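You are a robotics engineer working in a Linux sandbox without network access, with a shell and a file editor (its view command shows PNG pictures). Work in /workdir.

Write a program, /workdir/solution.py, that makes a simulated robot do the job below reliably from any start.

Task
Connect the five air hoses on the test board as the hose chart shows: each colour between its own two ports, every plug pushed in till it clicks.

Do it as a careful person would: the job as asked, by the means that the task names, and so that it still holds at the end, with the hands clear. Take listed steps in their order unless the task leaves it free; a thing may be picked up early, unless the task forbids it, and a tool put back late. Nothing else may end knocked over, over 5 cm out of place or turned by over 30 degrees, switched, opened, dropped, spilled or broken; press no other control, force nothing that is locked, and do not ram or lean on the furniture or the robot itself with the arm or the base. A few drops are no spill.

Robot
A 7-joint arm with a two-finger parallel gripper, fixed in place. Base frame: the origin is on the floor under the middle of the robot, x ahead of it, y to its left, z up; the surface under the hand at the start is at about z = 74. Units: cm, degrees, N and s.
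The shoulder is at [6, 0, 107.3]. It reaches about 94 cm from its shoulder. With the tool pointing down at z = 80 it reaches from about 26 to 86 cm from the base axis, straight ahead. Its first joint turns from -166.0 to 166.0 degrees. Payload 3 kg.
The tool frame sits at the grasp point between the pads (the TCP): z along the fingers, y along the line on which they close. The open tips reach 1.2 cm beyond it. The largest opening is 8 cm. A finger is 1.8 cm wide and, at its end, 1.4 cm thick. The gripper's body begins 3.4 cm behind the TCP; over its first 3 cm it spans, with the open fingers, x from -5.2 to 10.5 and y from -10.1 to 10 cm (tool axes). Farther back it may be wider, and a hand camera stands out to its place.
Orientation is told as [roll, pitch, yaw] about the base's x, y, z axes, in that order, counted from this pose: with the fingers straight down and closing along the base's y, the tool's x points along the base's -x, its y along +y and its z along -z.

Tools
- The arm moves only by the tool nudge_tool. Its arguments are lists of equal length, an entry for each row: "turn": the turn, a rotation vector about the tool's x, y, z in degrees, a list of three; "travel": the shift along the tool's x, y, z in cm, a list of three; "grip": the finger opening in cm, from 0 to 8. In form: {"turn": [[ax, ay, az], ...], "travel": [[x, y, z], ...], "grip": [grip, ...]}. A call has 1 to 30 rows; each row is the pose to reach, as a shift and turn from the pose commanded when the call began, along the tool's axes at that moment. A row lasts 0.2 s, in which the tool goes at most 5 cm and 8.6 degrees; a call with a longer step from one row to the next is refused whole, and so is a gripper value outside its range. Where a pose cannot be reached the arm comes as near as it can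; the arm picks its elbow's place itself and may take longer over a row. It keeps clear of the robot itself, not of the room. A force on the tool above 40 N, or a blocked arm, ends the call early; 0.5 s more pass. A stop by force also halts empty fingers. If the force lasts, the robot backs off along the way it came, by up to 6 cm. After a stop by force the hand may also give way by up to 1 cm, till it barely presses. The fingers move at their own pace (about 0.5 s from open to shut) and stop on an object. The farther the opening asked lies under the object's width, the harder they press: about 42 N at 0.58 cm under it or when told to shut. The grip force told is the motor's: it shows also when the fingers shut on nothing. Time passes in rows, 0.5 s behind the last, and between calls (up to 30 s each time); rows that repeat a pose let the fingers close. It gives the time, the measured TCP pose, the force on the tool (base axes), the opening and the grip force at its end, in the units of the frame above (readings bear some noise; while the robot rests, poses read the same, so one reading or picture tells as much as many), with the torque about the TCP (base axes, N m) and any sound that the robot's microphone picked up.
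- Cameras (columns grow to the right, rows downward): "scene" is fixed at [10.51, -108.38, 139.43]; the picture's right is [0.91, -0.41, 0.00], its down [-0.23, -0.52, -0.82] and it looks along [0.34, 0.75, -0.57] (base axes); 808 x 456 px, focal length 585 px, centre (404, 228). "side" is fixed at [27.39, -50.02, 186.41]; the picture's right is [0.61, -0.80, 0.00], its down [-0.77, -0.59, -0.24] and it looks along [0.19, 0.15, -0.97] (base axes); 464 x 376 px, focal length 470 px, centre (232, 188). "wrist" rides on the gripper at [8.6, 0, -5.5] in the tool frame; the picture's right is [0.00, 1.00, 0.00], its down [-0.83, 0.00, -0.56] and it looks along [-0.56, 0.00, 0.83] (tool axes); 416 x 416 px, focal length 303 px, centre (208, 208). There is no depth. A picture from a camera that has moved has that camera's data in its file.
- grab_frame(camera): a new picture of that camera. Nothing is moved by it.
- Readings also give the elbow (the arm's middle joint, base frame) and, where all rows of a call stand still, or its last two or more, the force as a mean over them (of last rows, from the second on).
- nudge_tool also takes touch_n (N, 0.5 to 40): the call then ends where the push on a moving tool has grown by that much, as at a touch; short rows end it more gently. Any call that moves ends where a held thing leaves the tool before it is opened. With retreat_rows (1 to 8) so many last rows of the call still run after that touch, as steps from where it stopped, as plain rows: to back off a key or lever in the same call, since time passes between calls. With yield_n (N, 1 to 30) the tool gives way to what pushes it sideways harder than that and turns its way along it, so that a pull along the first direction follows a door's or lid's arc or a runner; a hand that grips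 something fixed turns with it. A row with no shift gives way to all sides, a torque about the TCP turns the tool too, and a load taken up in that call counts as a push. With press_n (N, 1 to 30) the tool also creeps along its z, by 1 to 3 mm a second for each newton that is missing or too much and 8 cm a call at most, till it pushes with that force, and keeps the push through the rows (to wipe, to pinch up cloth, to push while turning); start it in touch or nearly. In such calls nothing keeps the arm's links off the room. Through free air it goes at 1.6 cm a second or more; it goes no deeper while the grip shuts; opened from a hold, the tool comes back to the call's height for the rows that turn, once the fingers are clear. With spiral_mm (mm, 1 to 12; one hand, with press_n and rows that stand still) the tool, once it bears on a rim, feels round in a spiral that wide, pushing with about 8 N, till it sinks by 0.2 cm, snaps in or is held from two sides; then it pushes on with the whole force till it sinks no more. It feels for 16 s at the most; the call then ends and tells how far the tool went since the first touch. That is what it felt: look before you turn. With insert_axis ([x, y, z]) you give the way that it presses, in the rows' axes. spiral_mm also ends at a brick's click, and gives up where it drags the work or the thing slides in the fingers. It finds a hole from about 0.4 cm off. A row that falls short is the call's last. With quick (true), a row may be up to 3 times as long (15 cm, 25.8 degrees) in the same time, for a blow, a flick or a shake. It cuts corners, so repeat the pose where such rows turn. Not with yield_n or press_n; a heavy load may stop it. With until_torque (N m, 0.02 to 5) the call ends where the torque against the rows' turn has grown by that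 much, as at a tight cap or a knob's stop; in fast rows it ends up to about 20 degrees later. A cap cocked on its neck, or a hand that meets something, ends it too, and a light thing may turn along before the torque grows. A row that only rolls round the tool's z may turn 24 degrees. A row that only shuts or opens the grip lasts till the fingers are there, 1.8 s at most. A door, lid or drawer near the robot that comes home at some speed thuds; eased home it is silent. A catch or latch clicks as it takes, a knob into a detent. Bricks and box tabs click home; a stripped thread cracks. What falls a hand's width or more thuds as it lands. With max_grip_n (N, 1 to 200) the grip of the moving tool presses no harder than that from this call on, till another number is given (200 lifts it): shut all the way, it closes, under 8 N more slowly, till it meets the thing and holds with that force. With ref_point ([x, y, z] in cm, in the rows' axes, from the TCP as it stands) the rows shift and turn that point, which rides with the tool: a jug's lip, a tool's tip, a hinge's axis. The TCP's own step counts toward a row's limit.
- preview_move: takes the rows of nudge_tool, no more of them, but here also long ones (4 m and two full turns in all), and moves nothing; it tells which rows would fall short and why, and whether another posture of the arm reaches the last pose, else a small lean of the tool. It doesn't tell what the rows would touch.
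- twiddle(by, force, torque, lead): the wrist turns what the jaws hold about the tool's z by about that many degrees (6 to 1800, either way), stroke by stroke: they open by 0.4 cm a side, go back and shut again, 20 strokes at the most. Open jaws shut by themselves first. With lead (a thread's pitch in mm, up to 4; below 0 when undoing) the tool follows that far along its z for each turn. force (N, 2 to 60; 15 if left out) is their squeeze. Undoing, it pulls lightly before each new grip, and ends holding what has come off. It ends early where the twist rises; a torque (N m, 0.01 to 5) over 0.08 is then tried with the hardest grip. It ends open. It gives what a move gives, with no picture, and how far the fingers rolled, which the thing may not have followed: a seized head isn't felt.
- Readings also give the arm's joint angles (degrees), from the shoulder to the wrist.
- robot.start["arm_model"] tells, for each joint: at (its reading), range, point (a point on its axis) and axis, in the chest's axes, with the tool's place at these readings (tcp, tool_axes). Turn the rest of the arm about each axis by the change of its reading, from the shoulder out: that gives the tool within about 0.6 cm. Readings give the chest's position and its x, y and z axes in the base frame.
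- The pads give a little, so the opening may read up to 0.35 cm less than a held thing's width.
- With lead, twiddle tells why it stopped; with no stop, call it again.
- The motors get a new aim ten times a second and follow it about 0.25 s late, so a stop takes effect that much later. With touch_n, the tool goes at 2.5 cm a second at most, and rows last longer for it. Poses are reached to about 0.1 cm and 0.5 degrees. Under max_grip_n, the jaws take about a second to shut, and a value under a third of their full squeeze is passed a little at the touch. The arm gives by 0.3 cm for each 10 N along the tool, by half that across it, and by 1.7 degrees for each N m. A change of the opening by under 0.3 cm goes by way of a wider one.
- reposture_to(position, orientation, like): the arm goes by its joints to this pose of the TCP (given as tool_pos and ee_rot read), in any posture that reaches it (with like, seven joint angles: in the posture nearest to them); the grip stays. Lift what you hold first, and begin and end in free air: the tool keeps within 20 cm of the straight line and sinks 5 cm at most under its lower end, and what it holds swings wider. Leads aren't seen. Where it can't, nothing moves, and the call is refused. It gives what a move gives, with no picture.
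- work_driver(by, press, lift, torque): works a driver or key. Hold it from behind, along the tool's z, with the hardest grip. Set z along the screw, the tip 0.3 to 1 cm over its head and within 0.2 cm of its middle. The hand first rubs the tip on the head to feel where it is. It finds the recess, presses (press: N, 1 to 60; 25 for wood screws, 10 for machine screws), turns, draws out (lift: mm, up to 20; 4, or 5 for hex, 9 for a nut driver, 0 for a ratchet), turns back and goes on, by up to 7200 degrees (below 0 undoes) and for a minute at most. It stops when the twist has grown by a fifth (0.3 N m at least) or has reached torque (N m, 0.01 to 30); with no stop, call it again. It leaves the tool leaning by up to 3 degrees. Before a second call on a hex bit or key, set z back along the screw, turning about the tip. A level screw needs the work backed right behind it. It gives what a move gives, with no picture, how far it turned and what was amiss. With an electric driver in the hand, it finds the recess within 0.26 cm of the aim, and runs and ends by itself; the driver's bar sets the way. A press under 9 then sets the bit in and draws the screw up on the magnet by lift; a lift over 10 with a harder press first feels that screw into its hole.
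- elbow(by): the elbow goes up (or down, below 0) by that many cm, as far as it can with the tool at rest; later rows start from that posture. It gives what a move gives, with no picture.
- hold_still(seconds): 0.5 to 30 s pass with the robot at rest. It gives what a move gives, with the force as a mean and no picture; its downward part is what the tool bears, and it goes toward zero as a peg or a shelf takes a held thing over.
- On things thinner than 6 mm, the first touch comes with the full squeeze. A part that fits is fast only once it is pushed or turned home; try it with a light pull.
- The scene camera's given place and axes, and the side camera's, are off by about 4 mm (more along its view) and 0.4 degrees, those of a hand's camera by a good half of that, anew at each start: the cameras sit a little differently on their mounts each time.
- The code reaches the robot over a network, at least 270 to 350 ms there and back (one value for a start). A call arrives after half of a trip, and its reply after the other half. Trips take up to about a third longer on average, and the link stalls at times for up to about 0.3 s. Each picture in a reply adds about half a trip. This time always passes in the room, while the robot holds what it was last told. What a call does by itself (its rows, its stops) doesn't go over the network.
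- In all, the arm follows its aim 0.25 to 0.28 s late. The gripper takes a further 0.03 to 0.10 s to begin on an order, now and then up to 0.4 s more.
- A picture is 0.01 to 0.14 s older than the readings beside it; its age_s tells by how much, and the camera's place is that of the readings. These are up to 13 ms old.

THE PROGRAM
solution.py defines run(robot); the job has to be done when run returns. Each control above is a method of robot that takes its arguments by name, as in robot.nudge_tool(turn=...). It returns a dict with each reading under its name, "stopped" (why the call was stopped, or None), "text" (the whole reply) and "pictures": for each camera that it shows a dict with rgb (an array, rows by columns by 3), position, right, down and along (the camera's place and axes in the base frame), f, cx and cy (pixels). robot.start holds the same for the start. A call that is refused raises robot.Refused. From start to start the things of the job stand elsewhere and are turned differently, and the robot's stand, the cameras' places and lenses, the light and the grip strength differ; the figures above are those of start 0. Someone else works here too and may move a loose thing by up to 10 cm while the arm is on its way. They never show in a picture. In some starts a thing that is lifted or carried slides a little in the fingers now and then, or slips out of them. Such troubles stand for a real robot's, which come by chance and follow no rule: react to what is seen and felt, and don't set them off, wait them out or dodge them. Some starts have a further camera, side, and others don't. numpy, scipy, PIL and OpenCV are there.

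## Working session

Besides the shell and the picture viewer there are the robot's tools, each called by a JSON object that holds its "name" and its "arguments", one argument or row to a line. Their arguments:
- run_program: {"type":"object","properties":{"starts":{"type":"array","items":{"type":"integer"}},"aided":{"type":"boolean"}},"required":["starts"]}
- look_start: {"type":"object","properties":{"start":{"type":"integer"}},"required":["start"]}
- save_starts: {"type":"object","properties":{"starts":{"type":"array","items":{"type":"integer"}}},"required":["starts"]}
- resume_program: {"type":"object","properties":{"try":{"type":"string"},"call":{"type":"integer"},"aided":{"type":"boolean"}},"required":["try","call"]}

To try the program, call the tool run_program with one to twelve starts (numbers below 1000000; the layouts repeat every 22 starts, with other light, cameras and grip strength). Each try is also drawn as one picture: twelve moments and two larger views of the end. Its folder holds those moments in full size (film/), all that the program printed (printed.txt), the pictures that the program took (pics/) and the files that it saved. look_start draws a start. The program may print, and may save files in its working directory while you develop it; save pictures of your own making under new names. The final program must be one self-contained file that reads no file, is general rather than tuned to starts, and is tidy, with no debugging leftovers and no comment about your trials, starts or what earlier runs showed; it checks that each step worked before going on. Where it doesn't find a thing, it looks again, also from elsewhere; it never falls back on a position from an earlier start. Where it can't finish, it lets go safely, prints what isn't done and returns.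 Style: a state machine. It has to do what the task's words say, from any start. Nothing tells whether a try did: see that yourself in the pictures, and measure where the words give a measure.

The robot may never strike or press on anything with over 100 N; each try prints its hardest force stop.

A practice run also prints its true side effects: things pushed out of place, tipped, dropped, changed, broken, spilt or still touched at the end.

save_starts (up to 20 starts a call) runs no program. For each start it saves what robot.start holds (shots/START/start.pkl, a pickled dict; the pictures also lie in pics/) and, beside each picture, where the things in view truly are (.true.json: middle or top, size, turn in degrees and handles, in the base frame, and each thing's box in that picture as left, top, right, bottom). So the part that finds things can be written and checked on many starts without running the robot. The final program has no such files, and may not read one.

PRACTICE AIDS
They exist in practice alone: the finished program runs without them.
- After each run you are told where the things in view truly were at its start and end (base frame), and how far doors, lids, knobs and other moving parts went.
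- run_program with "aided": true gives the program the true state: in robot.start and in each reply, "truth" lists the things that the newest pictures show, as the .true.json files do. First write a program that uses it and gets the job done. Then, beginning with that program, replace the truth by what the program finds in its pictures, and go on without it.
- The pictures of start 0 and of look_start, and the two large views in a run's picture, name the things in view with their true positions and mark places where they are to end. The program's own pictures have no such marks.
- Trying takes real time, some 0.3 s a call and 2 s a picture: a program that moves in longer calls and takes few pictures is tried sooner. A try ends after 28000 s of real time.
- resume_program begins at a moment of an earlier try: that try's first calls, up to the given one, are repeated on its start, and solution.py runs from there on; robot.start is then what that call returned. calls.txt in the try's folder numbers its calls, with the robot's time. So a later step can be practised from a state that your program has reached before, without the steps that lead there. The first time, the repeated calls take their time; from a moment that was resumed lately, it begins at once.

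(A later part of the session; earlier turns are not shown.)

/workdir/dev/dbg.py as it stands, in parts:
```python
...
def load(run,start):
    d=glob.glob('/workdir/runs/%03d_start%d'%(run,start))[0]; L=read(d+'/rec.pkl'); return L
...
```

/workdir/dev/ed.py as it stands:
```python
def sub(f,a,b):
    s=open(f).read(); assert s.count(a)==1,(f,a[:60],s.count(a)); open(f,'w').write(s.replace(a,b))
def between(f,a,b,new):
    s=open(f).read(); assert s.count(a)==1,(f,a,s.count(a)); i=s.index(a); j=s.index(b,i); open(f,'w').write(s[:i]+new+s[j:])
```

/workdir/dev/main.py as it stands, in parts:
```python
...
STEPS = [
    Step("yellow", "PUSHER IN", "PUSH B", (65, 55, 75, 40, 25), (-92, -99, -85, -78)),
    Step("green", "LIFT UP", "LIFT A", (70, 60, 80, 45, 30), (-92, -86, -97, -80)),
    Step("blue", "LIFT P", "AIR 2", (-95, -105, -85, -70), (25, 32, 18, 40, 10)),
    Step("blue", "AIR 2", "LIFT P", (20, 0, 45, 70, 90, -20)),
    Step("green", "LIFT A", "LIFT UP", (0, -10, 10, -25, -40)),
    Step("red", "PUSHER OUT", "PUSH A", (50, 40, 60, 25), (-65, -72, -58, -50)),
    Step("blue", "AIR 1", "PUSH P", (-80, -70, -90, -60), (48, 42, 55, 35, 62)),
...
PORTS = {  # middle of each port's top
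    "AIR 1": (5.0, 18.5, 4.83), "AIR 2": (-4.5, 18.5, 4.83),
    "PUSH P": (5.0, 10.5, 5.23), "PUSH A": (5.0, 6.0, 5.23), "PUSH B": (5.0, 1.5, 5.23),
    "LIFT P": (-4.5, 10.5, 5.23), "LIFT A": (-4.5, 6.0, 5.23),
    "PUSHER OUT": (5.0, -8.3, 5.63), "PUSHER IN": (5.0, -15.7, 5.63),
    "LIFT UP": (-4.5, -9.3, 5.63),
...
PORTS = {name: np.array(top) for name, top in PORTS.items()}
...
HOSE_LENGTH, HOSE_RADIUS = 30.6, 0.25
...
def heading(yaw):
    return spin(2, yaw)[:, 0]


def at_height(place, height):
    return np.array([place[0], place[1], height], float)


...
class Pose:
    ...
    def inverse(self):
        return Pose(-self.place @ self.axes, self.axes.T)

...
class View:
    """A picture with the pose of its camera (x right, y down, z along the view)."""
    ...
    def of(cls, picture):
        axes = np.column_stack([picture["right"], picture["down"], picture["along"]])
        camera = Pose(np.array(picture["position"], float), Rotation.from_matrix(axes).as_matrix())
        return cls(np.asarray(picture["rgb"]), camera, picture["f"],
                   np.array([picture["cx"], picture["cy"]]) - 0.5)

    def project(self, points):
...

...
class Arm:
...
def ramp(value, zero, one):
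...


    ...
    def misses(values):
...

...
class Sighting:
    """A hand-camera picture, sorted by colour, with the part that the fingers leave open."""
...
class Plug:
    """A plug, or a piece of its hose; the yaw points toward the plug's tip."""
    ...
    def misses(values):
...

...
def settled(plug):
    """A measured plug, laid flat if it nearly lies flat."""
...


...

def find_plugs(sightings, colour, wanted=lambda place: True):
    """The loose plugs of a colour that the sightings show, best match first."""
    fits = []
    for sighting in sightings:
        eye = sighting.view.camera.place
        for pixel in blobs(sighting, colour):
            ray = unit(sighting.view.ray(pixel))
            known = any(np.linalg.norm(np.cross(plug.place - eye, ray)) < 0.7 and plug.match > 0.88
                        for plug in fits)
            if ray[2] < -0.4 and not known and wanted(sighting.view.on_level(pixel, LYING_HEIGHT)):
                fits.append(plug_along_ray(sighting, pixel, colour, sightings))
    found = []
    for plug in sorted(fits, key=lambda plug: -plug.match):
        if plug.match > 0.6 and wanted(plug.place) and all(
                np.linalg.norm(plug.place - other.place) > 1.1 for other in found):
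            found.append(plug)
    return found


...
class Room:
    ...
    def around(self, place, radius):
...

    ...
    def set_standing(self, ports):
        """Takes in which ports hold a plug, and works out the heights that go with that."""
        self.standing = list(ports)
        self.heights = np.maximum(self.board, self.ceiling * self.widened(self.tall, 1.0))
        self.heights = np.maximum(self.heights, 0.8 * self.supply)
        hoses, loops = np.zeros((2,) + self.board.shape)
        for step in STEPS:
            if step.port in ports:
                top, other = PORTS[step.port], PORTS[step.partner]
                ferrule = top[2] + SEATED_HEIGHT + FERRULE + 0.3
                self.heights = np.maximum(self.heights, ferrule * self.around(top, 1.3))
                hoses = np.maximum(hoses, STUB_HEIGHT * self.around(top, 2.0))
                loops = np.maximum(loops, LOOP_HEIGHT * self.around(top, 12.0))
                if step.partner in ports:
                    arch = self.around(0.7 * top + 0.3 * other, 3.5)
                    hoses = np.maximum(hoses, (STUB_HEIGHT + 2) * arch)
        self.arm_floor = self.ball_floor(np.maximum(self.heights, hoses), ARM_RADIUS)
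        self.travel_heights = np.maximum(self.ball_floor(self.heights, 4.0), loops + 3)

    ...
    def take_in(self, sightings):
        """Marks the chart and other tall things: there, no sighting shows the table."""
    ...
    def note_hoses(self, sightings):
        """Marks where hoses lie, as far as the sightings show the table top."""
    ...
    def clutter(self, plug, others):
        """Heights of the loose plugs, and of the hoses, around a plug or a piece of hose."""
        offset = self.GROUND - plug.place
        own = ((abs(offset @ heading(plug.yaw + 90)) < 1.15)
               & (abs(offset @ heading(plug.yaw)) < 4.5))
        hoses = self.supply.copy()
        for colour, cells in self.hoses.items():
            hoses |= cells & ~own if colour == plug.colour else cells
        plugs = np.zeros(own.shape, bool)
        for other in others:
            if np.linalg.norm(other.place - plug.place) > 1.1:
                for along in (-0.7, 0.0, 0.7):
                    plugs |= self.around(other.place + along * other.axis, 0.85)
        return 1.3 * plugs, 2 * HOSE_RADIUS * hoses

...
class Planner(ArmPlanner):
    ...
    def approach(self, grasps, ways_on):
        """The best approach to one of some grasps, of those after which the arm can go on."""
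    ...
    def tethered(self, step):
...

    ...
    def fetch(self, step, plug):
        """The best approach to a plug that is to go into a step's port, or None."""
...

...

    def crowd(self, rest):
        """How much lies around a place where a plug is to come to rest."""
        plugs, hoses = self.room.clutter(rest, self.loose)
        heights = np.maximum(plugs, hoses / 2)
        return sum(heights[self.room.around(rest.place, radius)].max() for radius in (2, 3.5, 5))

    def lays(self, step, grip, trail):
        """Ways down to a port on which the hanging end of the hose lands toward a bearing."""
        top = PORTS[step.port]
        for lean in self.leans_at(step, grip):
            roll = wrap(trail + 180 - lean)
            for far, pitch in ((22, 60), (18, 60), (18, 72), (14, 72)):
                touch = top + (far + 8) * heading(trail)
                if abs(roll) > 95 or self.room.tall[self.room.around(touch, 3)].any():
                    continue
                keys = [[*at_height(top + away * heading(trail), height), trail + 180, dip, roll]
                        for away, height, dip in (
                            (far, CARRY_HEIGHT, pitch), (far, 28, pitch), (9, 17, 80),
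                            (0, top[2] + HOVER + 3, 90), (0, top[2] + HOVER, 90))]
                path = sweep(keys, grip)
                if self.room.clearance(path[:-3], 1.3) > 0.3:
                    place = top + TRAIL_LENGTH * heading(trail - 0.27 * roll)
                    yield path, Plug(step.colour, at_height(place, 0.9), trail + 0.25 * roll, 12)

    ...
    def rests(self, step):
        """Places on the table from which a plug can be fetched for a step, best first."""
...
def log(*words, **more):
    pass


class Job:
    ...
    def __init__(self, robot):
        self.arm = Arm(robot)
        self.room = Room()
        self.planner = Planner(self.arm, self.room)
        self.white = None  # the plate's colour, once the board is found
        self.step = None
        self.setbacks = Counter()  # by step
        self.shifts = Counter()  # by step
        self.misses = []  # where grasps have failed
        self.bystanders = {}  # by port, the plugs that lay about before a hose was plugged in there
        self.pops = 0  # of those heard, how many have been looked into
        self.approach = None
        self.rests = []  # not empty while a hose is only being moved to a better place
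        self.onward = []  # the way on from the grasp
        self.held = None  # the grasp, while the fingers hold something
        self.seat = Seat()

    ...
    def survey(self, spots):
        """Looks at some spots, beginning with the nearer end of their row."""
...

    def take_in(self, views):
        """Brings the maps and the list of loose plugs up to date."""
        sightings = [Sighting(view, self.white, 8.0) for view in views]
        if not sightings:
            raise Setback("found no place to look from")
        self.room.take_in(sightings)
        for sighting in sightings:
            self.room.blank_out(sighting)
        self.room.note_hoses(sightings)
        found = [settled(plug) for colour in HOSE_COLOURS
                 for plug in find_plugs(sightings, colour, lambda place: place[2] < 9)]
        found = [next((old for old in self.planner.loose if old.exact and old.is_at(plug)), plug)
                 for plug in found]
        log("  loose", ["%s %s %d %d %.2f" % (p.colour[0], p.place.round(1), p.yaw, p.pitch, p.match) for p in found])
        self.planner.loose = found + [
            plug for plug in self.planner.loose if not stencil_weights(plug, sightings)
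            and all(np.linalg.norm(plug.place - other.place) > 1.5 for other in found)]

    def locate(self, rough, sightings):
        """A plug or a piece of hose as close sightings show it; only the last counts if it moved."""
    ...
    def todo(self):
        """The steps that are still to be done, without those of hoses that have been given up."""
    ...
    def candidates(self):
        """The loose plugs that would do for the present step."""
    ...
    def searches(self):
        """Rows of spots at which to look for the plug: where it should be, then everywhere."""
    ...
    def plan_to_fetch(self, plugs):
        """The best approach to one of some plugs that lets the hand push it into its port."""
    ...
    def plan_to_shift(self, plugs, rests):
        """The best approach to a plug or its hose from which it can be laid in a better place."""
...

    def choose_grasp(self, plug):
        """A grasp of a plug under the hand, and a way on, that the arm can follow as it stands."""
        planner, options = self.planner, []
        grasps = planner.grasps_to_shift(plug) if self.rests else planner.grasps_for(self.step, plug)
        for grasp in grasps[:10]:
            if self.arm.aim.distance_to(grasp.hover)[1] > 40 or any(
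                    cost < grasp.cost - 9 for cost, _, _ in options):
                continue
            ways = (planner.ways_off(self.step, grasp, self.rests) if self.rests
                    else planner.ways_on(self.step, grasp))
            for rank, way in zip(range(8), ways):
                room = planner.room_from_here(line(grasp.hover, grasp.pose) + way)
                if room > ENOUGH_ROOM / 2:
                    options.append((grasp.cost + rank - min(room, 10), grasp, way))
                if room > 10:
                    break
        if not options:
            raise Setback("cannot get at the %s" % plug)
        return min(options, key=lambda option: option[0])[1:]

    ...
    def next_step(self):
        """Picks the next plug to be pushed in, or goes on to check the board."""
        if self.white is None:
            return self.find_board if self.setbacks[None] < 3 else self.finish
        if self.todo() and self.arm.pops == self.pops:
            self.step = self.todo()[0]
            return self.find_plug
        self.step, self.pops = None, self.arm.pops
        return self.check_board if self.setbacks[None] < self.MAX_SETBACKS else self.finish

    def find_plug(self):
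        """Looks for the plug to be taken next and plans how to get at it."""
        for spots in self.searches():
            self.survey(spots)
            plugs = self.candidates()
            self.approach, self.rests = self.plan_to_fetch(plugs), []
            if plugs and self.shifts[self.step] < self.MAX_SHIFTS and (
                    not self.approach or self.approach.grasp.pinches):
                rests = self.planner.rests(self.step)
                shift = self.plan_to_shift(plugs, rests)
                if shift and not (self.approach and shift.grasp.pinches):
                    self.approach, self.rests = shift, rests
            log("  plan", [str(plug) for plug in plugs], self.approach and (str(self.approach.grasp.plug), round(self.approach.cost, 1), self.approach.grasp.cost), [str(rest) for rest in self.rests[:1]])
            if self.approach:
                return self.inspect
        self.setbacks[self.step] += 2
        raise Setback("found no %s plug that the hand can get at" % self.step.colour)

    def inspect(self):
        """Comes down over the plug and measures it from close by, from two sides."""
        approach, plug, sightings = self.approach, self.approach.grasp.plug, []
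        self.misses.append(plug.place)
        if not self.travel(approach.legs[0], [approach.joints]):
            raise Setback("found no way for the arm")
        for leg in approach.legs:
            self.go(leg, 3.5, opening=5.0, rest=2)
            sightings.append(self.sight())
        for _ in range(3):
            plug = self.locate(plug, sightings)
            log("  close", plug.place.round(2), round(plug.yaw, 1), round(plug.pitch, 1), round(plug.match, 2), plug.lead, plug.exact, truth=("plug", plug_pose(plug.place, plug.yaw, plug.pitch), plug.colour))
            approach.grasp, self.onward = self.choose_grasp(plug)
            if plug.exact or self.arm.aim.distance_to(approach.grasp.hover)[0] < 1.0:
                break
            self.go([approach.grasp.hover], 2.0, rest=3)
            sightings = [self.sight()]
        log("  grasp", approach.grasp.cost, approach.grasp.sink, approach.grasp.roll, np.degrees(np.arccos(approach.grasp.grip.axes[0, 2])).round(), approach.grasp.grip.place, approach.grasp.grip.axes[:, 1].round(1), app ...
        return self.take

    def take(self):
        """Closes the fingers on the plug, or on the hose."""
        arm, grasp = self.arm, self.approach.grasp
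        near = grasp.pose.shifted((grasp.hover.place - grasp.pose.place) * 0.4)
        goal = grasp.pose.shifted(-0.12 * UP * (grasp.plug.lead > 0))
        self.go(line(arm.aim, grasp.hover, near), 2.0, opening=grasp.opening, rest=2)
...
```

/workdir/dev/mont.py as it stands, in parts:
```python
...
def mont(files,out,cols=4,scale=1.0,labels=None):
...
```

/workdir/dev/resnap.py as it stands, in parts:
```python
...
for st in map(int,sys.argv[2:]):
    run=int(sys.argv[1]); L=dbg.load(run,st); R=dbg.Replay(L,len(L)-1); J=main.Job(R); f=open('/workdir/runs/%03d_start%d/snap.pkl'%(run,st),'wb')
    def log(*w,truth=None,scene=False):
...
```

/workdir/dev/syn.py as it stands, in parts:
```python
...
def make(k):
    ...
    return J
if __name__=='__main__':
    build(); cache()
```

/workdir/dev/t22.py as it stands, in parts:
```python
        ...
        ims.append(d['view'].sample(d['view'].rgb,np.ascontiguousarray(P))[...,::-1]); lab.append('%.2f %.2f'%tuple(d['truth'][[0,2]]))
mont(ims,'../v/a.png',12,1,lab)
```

View /workdir/v/a.png

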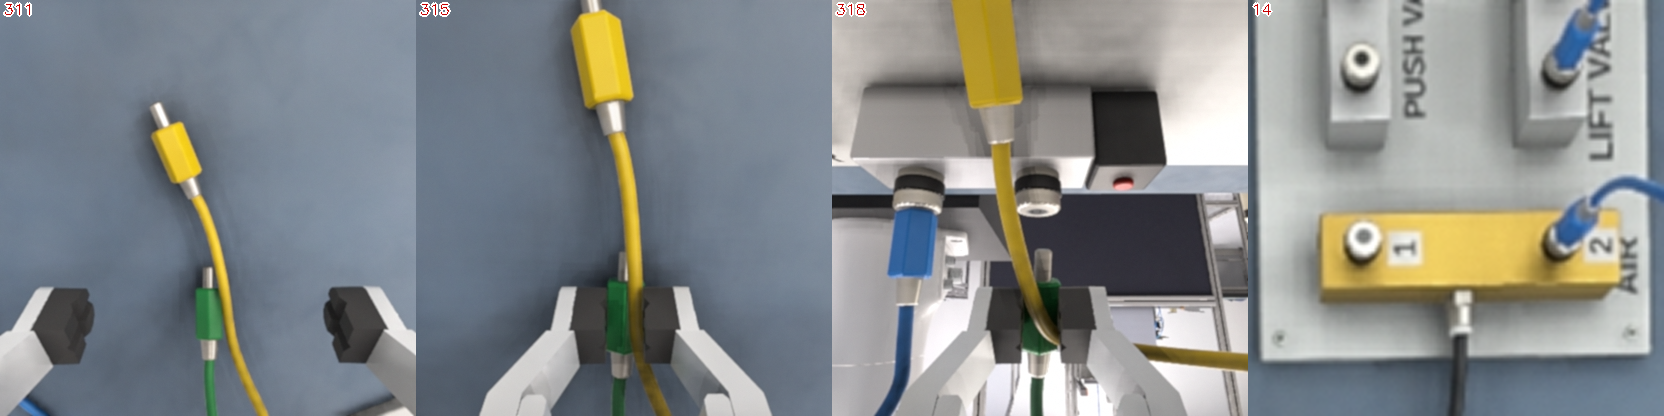

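```bash
cd /workdir/dev && export OMP_NUM_THREADS=1 && cat > t28.py <<'E'
"""t28.py port bearings..: fetchability of a tethered plug by landing bearing and yaw offset"""
import syn,snap,sys,glob,os
from main import *
names=[s.port for s in STEPS]
def job(k):
    for r in (19,21):
        if glob.glob('/workdir/runs/%03d_start%d/snap.pkl'%(r,k)):
            J=snap.load(r,k,150); J.arm.reply=J.arm.robot.start; J.arm.aim=J.arm.pose; J.sh=J.planner.shoulder; return J
    return syn.make(k)
if __name__=='__main__':
  i=names.index(sys.argv[1]); st=STEPS[i]
  Js=[job(k) for k in eval(os.environ.get('KS','16,0,2,11,4,6,9,3'))]
  for J in Js:
    J.room.set_standing(names[:i]); J.planner.loose=[]
    for c in J.room.hoses: J.room.hoses[c][:]=False
  print(st.port,[J.sh[:2].round().astype(int).tolist() for J in Js])
  for b in map(int,sys.argv[2:]):
    row=[]
    for dy in (-20,5,30):
        p=settled(Plug(st.colour,at_height(PORTS[st.partner]+26.3*heading(b),0.6),b+dy,18)); o=''
        for J in Js:
            a=J.planner.fetch(st,p); o+='.' if not a else '#' if a.cost<-5 else '+' if a.cost<2 else '-'
        row.append(o)
    print(b,p.place[:2].round(),row,flush=True)
E
(python t28.py "PUSH B" -105 -95 -85 -75 -65 > o1.txt 2>&1 & python t28.py "PUSH A" -90 -80 -70 -60 -50 > o2.txt 2>&1; wait); cat o1.txt o2.txt; python t28.py "LIFT A" -120 -110 -100 -90 -80; python t24.py 17 18 19 | cut -c1-420
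```

```text
PUSH B [[-30, 34], [-31, 29], [-31, 20], [-31, 25], [-42, 20], [-42, 10], [-42, 0], [-42, -10]]
-105 [ -2. -41.] ['+#######', '+#######', '+#######']
-95 [  3. -42.] ['-#######', '########', '########']
-85 [  7. -42.] ['-#######', '.+######', '+#######']
-75 [ 12. -41.] ['+#######', '+#######', '+#######']
-65 [ 16. -40.] ['.#######', '.#######', '.+######']
PUSH A [[-30, 34], [-31, 29], [-31, 20], [-31, 25], [-42, 20], [-42, 10], [-42, 0], [-42, -10]]
-90 [  5. -35.] ['--#++###', '-#######', '+#######']
-80 [ 10. -34.] ['+--+-+##', '--#++###', '-+######']
-70 [ 14. -33.] ['+###+++#', '--#+-+##', '+-#++###']
-60 [ 18. -31.] ['####+++#', '++++-+##', '----++##']
-50 [ 22. -28.] ['+#######', '####+++#', '-+-+--##']
LIFT A [[-30, 34], [-31, 29], [-31, 20], [-31, 25], [-42, 20], [-42, 10], [-42, 0], [-42, -10]]
-120 [-18. -32.] ['########', '#######+', '#######+']
-110 [-13. -34.] ['########', '########', '########']
-100 [ -9. -35.] ['########', '########', '########']
-90 [ -4. -36.] ['########', '########', '########']
-80 [  0. -35.] ['.#######', '########', '########']Traceback (most recent call last):
  File "/workdir/dev/t24.py", line 5, in <module>
    for l in open(d+'/log.txt'):
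             ~~~~^^^^^^^^^^^^^^
FileNotFoundError: [Errno 2] No such file or directory: '/workdir/runs/018_start0/log.txt'
```

```bash
cd /workdir/dev && python - <<'E'
from ed import *
f='p1_geometry.py'
sub(f,'(65, 55, 75, 40, 25), (-92, -99, -85, -78))','(65, 55, 75, 40, 25), (-78, -84, -72, -92))')
sub(f,'(50, 40, 60, 25), (-65, -72, -58, -50))','(60, 50, 40, 25), (-54, -48, -60, -66, -72))')
f='p5_room.py'
between(f,'''        hoses = self.supply.copy()''','''        plugs = np.zeros(own.shape, bool)''','''        hoses = 2 * HOSE_RADIUS * self.supply
        for colour, cells in self.hoses.items():
            hangs = colour != plug.colour and colour in self.hanging
            hoses = np.maximum(hoses, (3.0 if hangs else 2 * HOSE_RADIUS)
                               * (cells & ~own if colour == plug.colour else cells))
''')
sub(f,'return 1.3 * plugs, 2 * HOSE_RADIUS * hoses','return 1.3 * plugs, hoses')
sub(f,'''        self.standing = list(ports)
''','''        self.standing = list(ports)
        self.hanging = {step.colour for step in STEPS  # the hoses with just one end plugged in
                        if step.port in ports and step.partner not in ports}
''')
f='p6_plan.py'
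between(f,'    def crowd(','    def lays(','''    def crowd(self, rest):
        """How much lies around a place where a plug is to come to rest."""
        plugs, hoses = self.room.clutter(rest, self.loose)
        heights = np.maximum(plugs, 0.25 * (hoses > 0))
        crowd = sum(heights[self.room.around(rest.place, radius)].max() for radius in (2, 3.5, 5))
        for other in self.loose:
            if other.colour != rest.colour and other.colour in self.room.hanging:
                one, two = (plug.place - np.outer(range(0, 12, 2), heading(plug.yaw))
                            for plug in (rest, other))
                crowd += 4 * ramp(np.linalg.norm(one[:, None] - two, axis=-1).min(), 8, 1)
        return crowd

''')
f='p7_job.py'
sub(f,'self.room.note_hoses(sightings)\n        if rough.lead','self.room.note_hoses(sightings[-1:])\n        if rough.lead')
sub(f,'''        self.approach = None
''','''        self.in_the_way = None  # the step of a hose that has to be moved off another's plug
        self.approach = None
''')
sub(f,'''            self.step = self.todo()[0]
''','''            self.step, self.in_the_way = self.in_the_way or self.todo()[0], None
''')
sub(f,'''            self.approach, self.rests = self.plan_to_fetch(plugs), []
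''','''            self.approach, self.rests = self.plan_to_fetch(plugs if due else []), []
''')
sub(f,'''        for spots in self.searches():
            self.survey(spots)''','''        due = self.step is self.todo()[0]  # otherwise its hose is only in the way
        for spots in self.searches():
            self.survey(spots)''')
sub(f,'''            if self.approach:
                return self.inspect
''','''            if self.approach:
                return self.inspect
            if not due:
                self.shifts[self.step] = self.MAX_SHIFTS
                return self.next_step
''')
sub(f,'''approach.grasp.opening)
        return self.take
''','''approach.grasp.opening)
        self.in_the_way = self.hose_across(approach.grasp)
        if self.in_the_way:
            log("  in the way", self.in_the_way.colour)
            self.misses.pop()
            return self.withdraw
        return self.take
''')
sub(f,'''    def choose_grasp(self''','''    def hose_across(self, grasp):
        """The step of another hose that a grasp would catch too and that can be moved, or None."""
        if grasp.pinches and self.planner.tethered(self.step) and self.step is self.todo()[0]:
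            near = self.room.around(grasp.plug.place, 3.0)
            for step in self.todo():
                if (step.colour != self.step.colour and (self.room.hoses[step.colour] & near).any()
                        and self.shifts[step] < self.MAX_SHIFTS):
                    return step
        return None

    def choose_grasp(self''')
E
sh build.sh; python - <<'E'
import dbg,snap,cv2
from main import *
from mont import mont
np.set_printoptions(suppress=True,precision=2,linewidth=200)
L=dbg.load(21,14); J=snap.load(21,14,182,'find_plug'); B=J.arm.board.inverse()
V=[(c,View.of(L[c][2]['pictures']['wrist'])) for c in range(183,201) if 'wrist' in (L[c][2].get('pictures') or {})]
V=[(c,replace(v,camera=B@v.camera@J.arm.mount)) for c,v in V]
J.take_in([v for c,v in V]); print([(str(p),round(p.yaw),round(p.pitch),round(p.match,2)) for p in J.planner.loose if p.colour in('green','yellow')])
ims=[]
for c,v in V[-2:]:
    q=v.project(np.array([-1,-36,1.])).astype(int); q=np.clip(q,70,346); ims.append(cv2.resize(v.rgb[q[1]-70:q[1]+70,q[0]-70:q[0]+70,::-1],(416,416),interpolation=cv2.INTER_CUBIC))
mont(ims,'../v/a.png',4,1.0,['a','b'])
# 21/11: would the grasp be flagged?
L=dbg.load(21,11); J=snap.load(21,11,310,'inspect'); B=J.arm.board.inverse(); J.in_the_way=None
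S=[Sighting(replace(v,camera=B@v.camera@J.arm.mount),J.white,8.0) for v in (View.of(L[k][2]['pictures']['wrist']) for k in (309,311))]
J.arm.reply=L[310][2]; J.arm.aim=J.arm.pose
p=J.locate(J.approach.grasp.plug,S); g,w=J.choose_grasp(p); print(p,g.pinches,g.cost,J.hose_across(g))
J.step=J.hose_across(g); pl=J.candidates(); print([(str(p),p.yaw) for p in pl]); R=J.planner.rests(J.step); print([str(r) for r in R]); a=J.plan_to_shift(pl,R); print(a and (a.cost,a.grasp.pinches,a.grasp.cost))
E
python t26.py "PUSHER IN" 0 2 3 9 16;  python t26.py "PUSHER OUT" 0 1 2 3 4 9 16
```

```text
[('green plug at [ -1.2 -35.8   0.6]', -64, 0, 0.96), ('yellow plug at [ -3.9 -41.9   1.2]', -105, 22, 0.93)]
green plug at [  1.2 -35.1   1.5] True 20.0 Step(colour='yellow', port='PUSH B', partner='PUSHER IN', leans=(0, -10, 10, -25), trails=())
0 [-31.  29.] ['lean 65 trail -78 rest [  6. -42.] yaw -68 ok True', 'lean 65 trail -78 rest [  6. -42.] yaw -68 ok True']
2 [-31.  19.] ['lean 65 trail -78 rest [  6. -42.] yaw -68 ok True', 'lean 65 trail -78 rest [  6. -42.] yaw -68 ok True']
3 [-42. -10.] ['lean 65 trail -78 rest [  6. -42.] yaw -68 ok True', 'lean 65 trail -78 rest [  6. -42.] yaw -68 ok True']
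9 [-42.   0.] ['lean 65 trail -78 rest [  6. -42.] yaw -68 ok True', 'lean 65 trail -78 rest [  6. -42.] yaw -68 ok True']
16 [-30.  34.] ['lean 65 trail -78 rest [  6. -42.] yaw -68 ok True', 'lean 65 trail -78 rest [  6. -42.] yaw -68 ok True']
0 [-31.  29.] ['lean 60 trail -48 rest [ 15. -33.] yaw -30 ok True', 'lean 60 trail -48 rest [ 15. -33.] yaw -30 ok True']
1 [-42.   0.] ['lean 59 trail -54 rest [ 13. -33.] yaw -37 ok True', 'lean 59 trail -54 rest [ 13. -33.] yaw -37 ok True']
2 [-31.  19.] ['lean 59 trail -72 rest [  7. -35.] yaw -60 ok True', 'lean 59 trail -72 rest [  7. -35.] yaw -60 ok True']
3 [-42. -10.] ['lean 59 trail -54 rest [ 13. -33.] yaw -37 ok True', 'lean 59 trail -54 rest [ 13. -33.] yaw -37 ok True']
4 [-42.  20.] ['lean 59 trail -54 rest [ 13. -33.] yaw -37 ok True', 'lean 59 trail -54 rest [ 13. -33.] yaw -37 ok True']
9 [-42.   0.] ['lean 59 trail -54 rest [ 13. -33.] yaw -37 ok True', 'lean 59 trail -54 rest [ 13. -33.] yaw -37 ok True']
16 [-30.  34.] ['lean 60 trail -48 rest [ 15. -33.] yaw -30 ok True', 'lean 60 trail -48 rest [ 15. -33.] yaw -30 ok True']Traceback (most recent call last):
  File "<stdin>", line 18, in <module>
  File "/workdir/dev/main.py", line 1723, in candidates
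    return sorted(filter(self.hangs_from_partner, plugs), key=strain)[:1]
           ~~~~~~^^^^^^^^^^^^^^^^^^^^^^^^^^^^^^^^^^^^^^^^^^^^^^^^^^^^
  File "/workdir/dev/main.py", line 1708, in hangs_from_partner
    return not any(map(plug.is_at, self.bystanders.get(self.step.partner, ()))) and all(
                                   ^^^^^^^^^^^^^^^^^^^
AttributeError: 'list' object has no attribute 'get'
```

View /workdir/v/a.png

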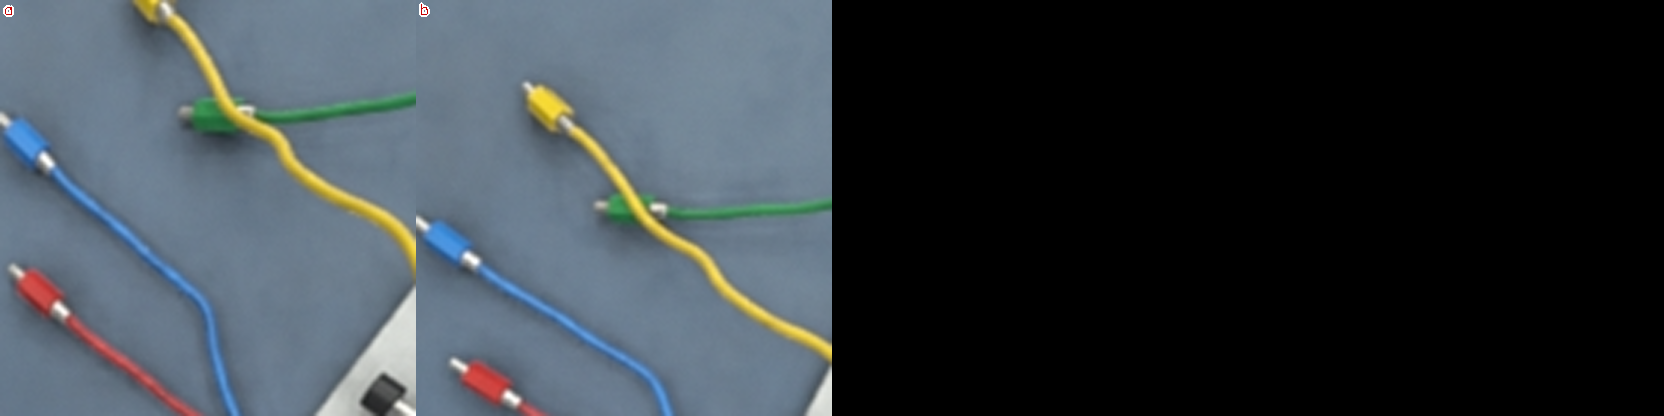

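```bash
cd /workdir; wc -l dev/p*.py; cat dev/build.sh; cat dev/wrap.py
```

```text
  281 dev/p1_geometry.py
  143 dev/p2_arm.py
  121 dev/p3_board.py
  287 dev/p4_plugs.py
  226 dev/p5_room.py
  466 dev/p6_plan.py
  496 dev/p7_job.py
   15 dev/pic.py
 2035 total
cd /workdir/dev && cat p[1-9]_*.py > main.py
"""dev wrapper: records calls, writes log.txt, compares with the truth when aided"""
import sys,time,traceback,numpy as np
import main,rec,snap
def go(robot,setup=None,scene=True):
    R=rec.Rec(robot); f=open('log.txt','w')
    rec.print=lambda *a:(print(*a,file=f),f.flush())
    job=main.Job(R); sf=open('snap.pkl','wb')
    def log(*w,truth=None,scene=False):
        w=list(w)
        if w[0]=='==': snap.dump(job,R.n,w[1],sf)
        if truth and 'truth' in getattr(R,'last',{}):
            kind,pose,col=truth; B=job.arm.board.inverse()
            T=[B.apply(t['centre']) for t in R.last['truth'] if t['name']==col+' hose plug']
            if T:
                c=min(T,key=lambda c:np.linalg.norm(c-pose.place)); w+=['| truth in its frame',(pose.inverse().apply(c)-[.1,0,0]).round(2)]
        if scene and SC: job.arm.look('scene')
        print('[%d]'%R.n,*w,file=f); f.flush()
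    SC=scene; main.log=log
    if setup: setup(job)
    try: job.run()
    except Exception: traceback.print_exc(file=f); f.flush(); print(traceback.format_exc()[-600:])
```

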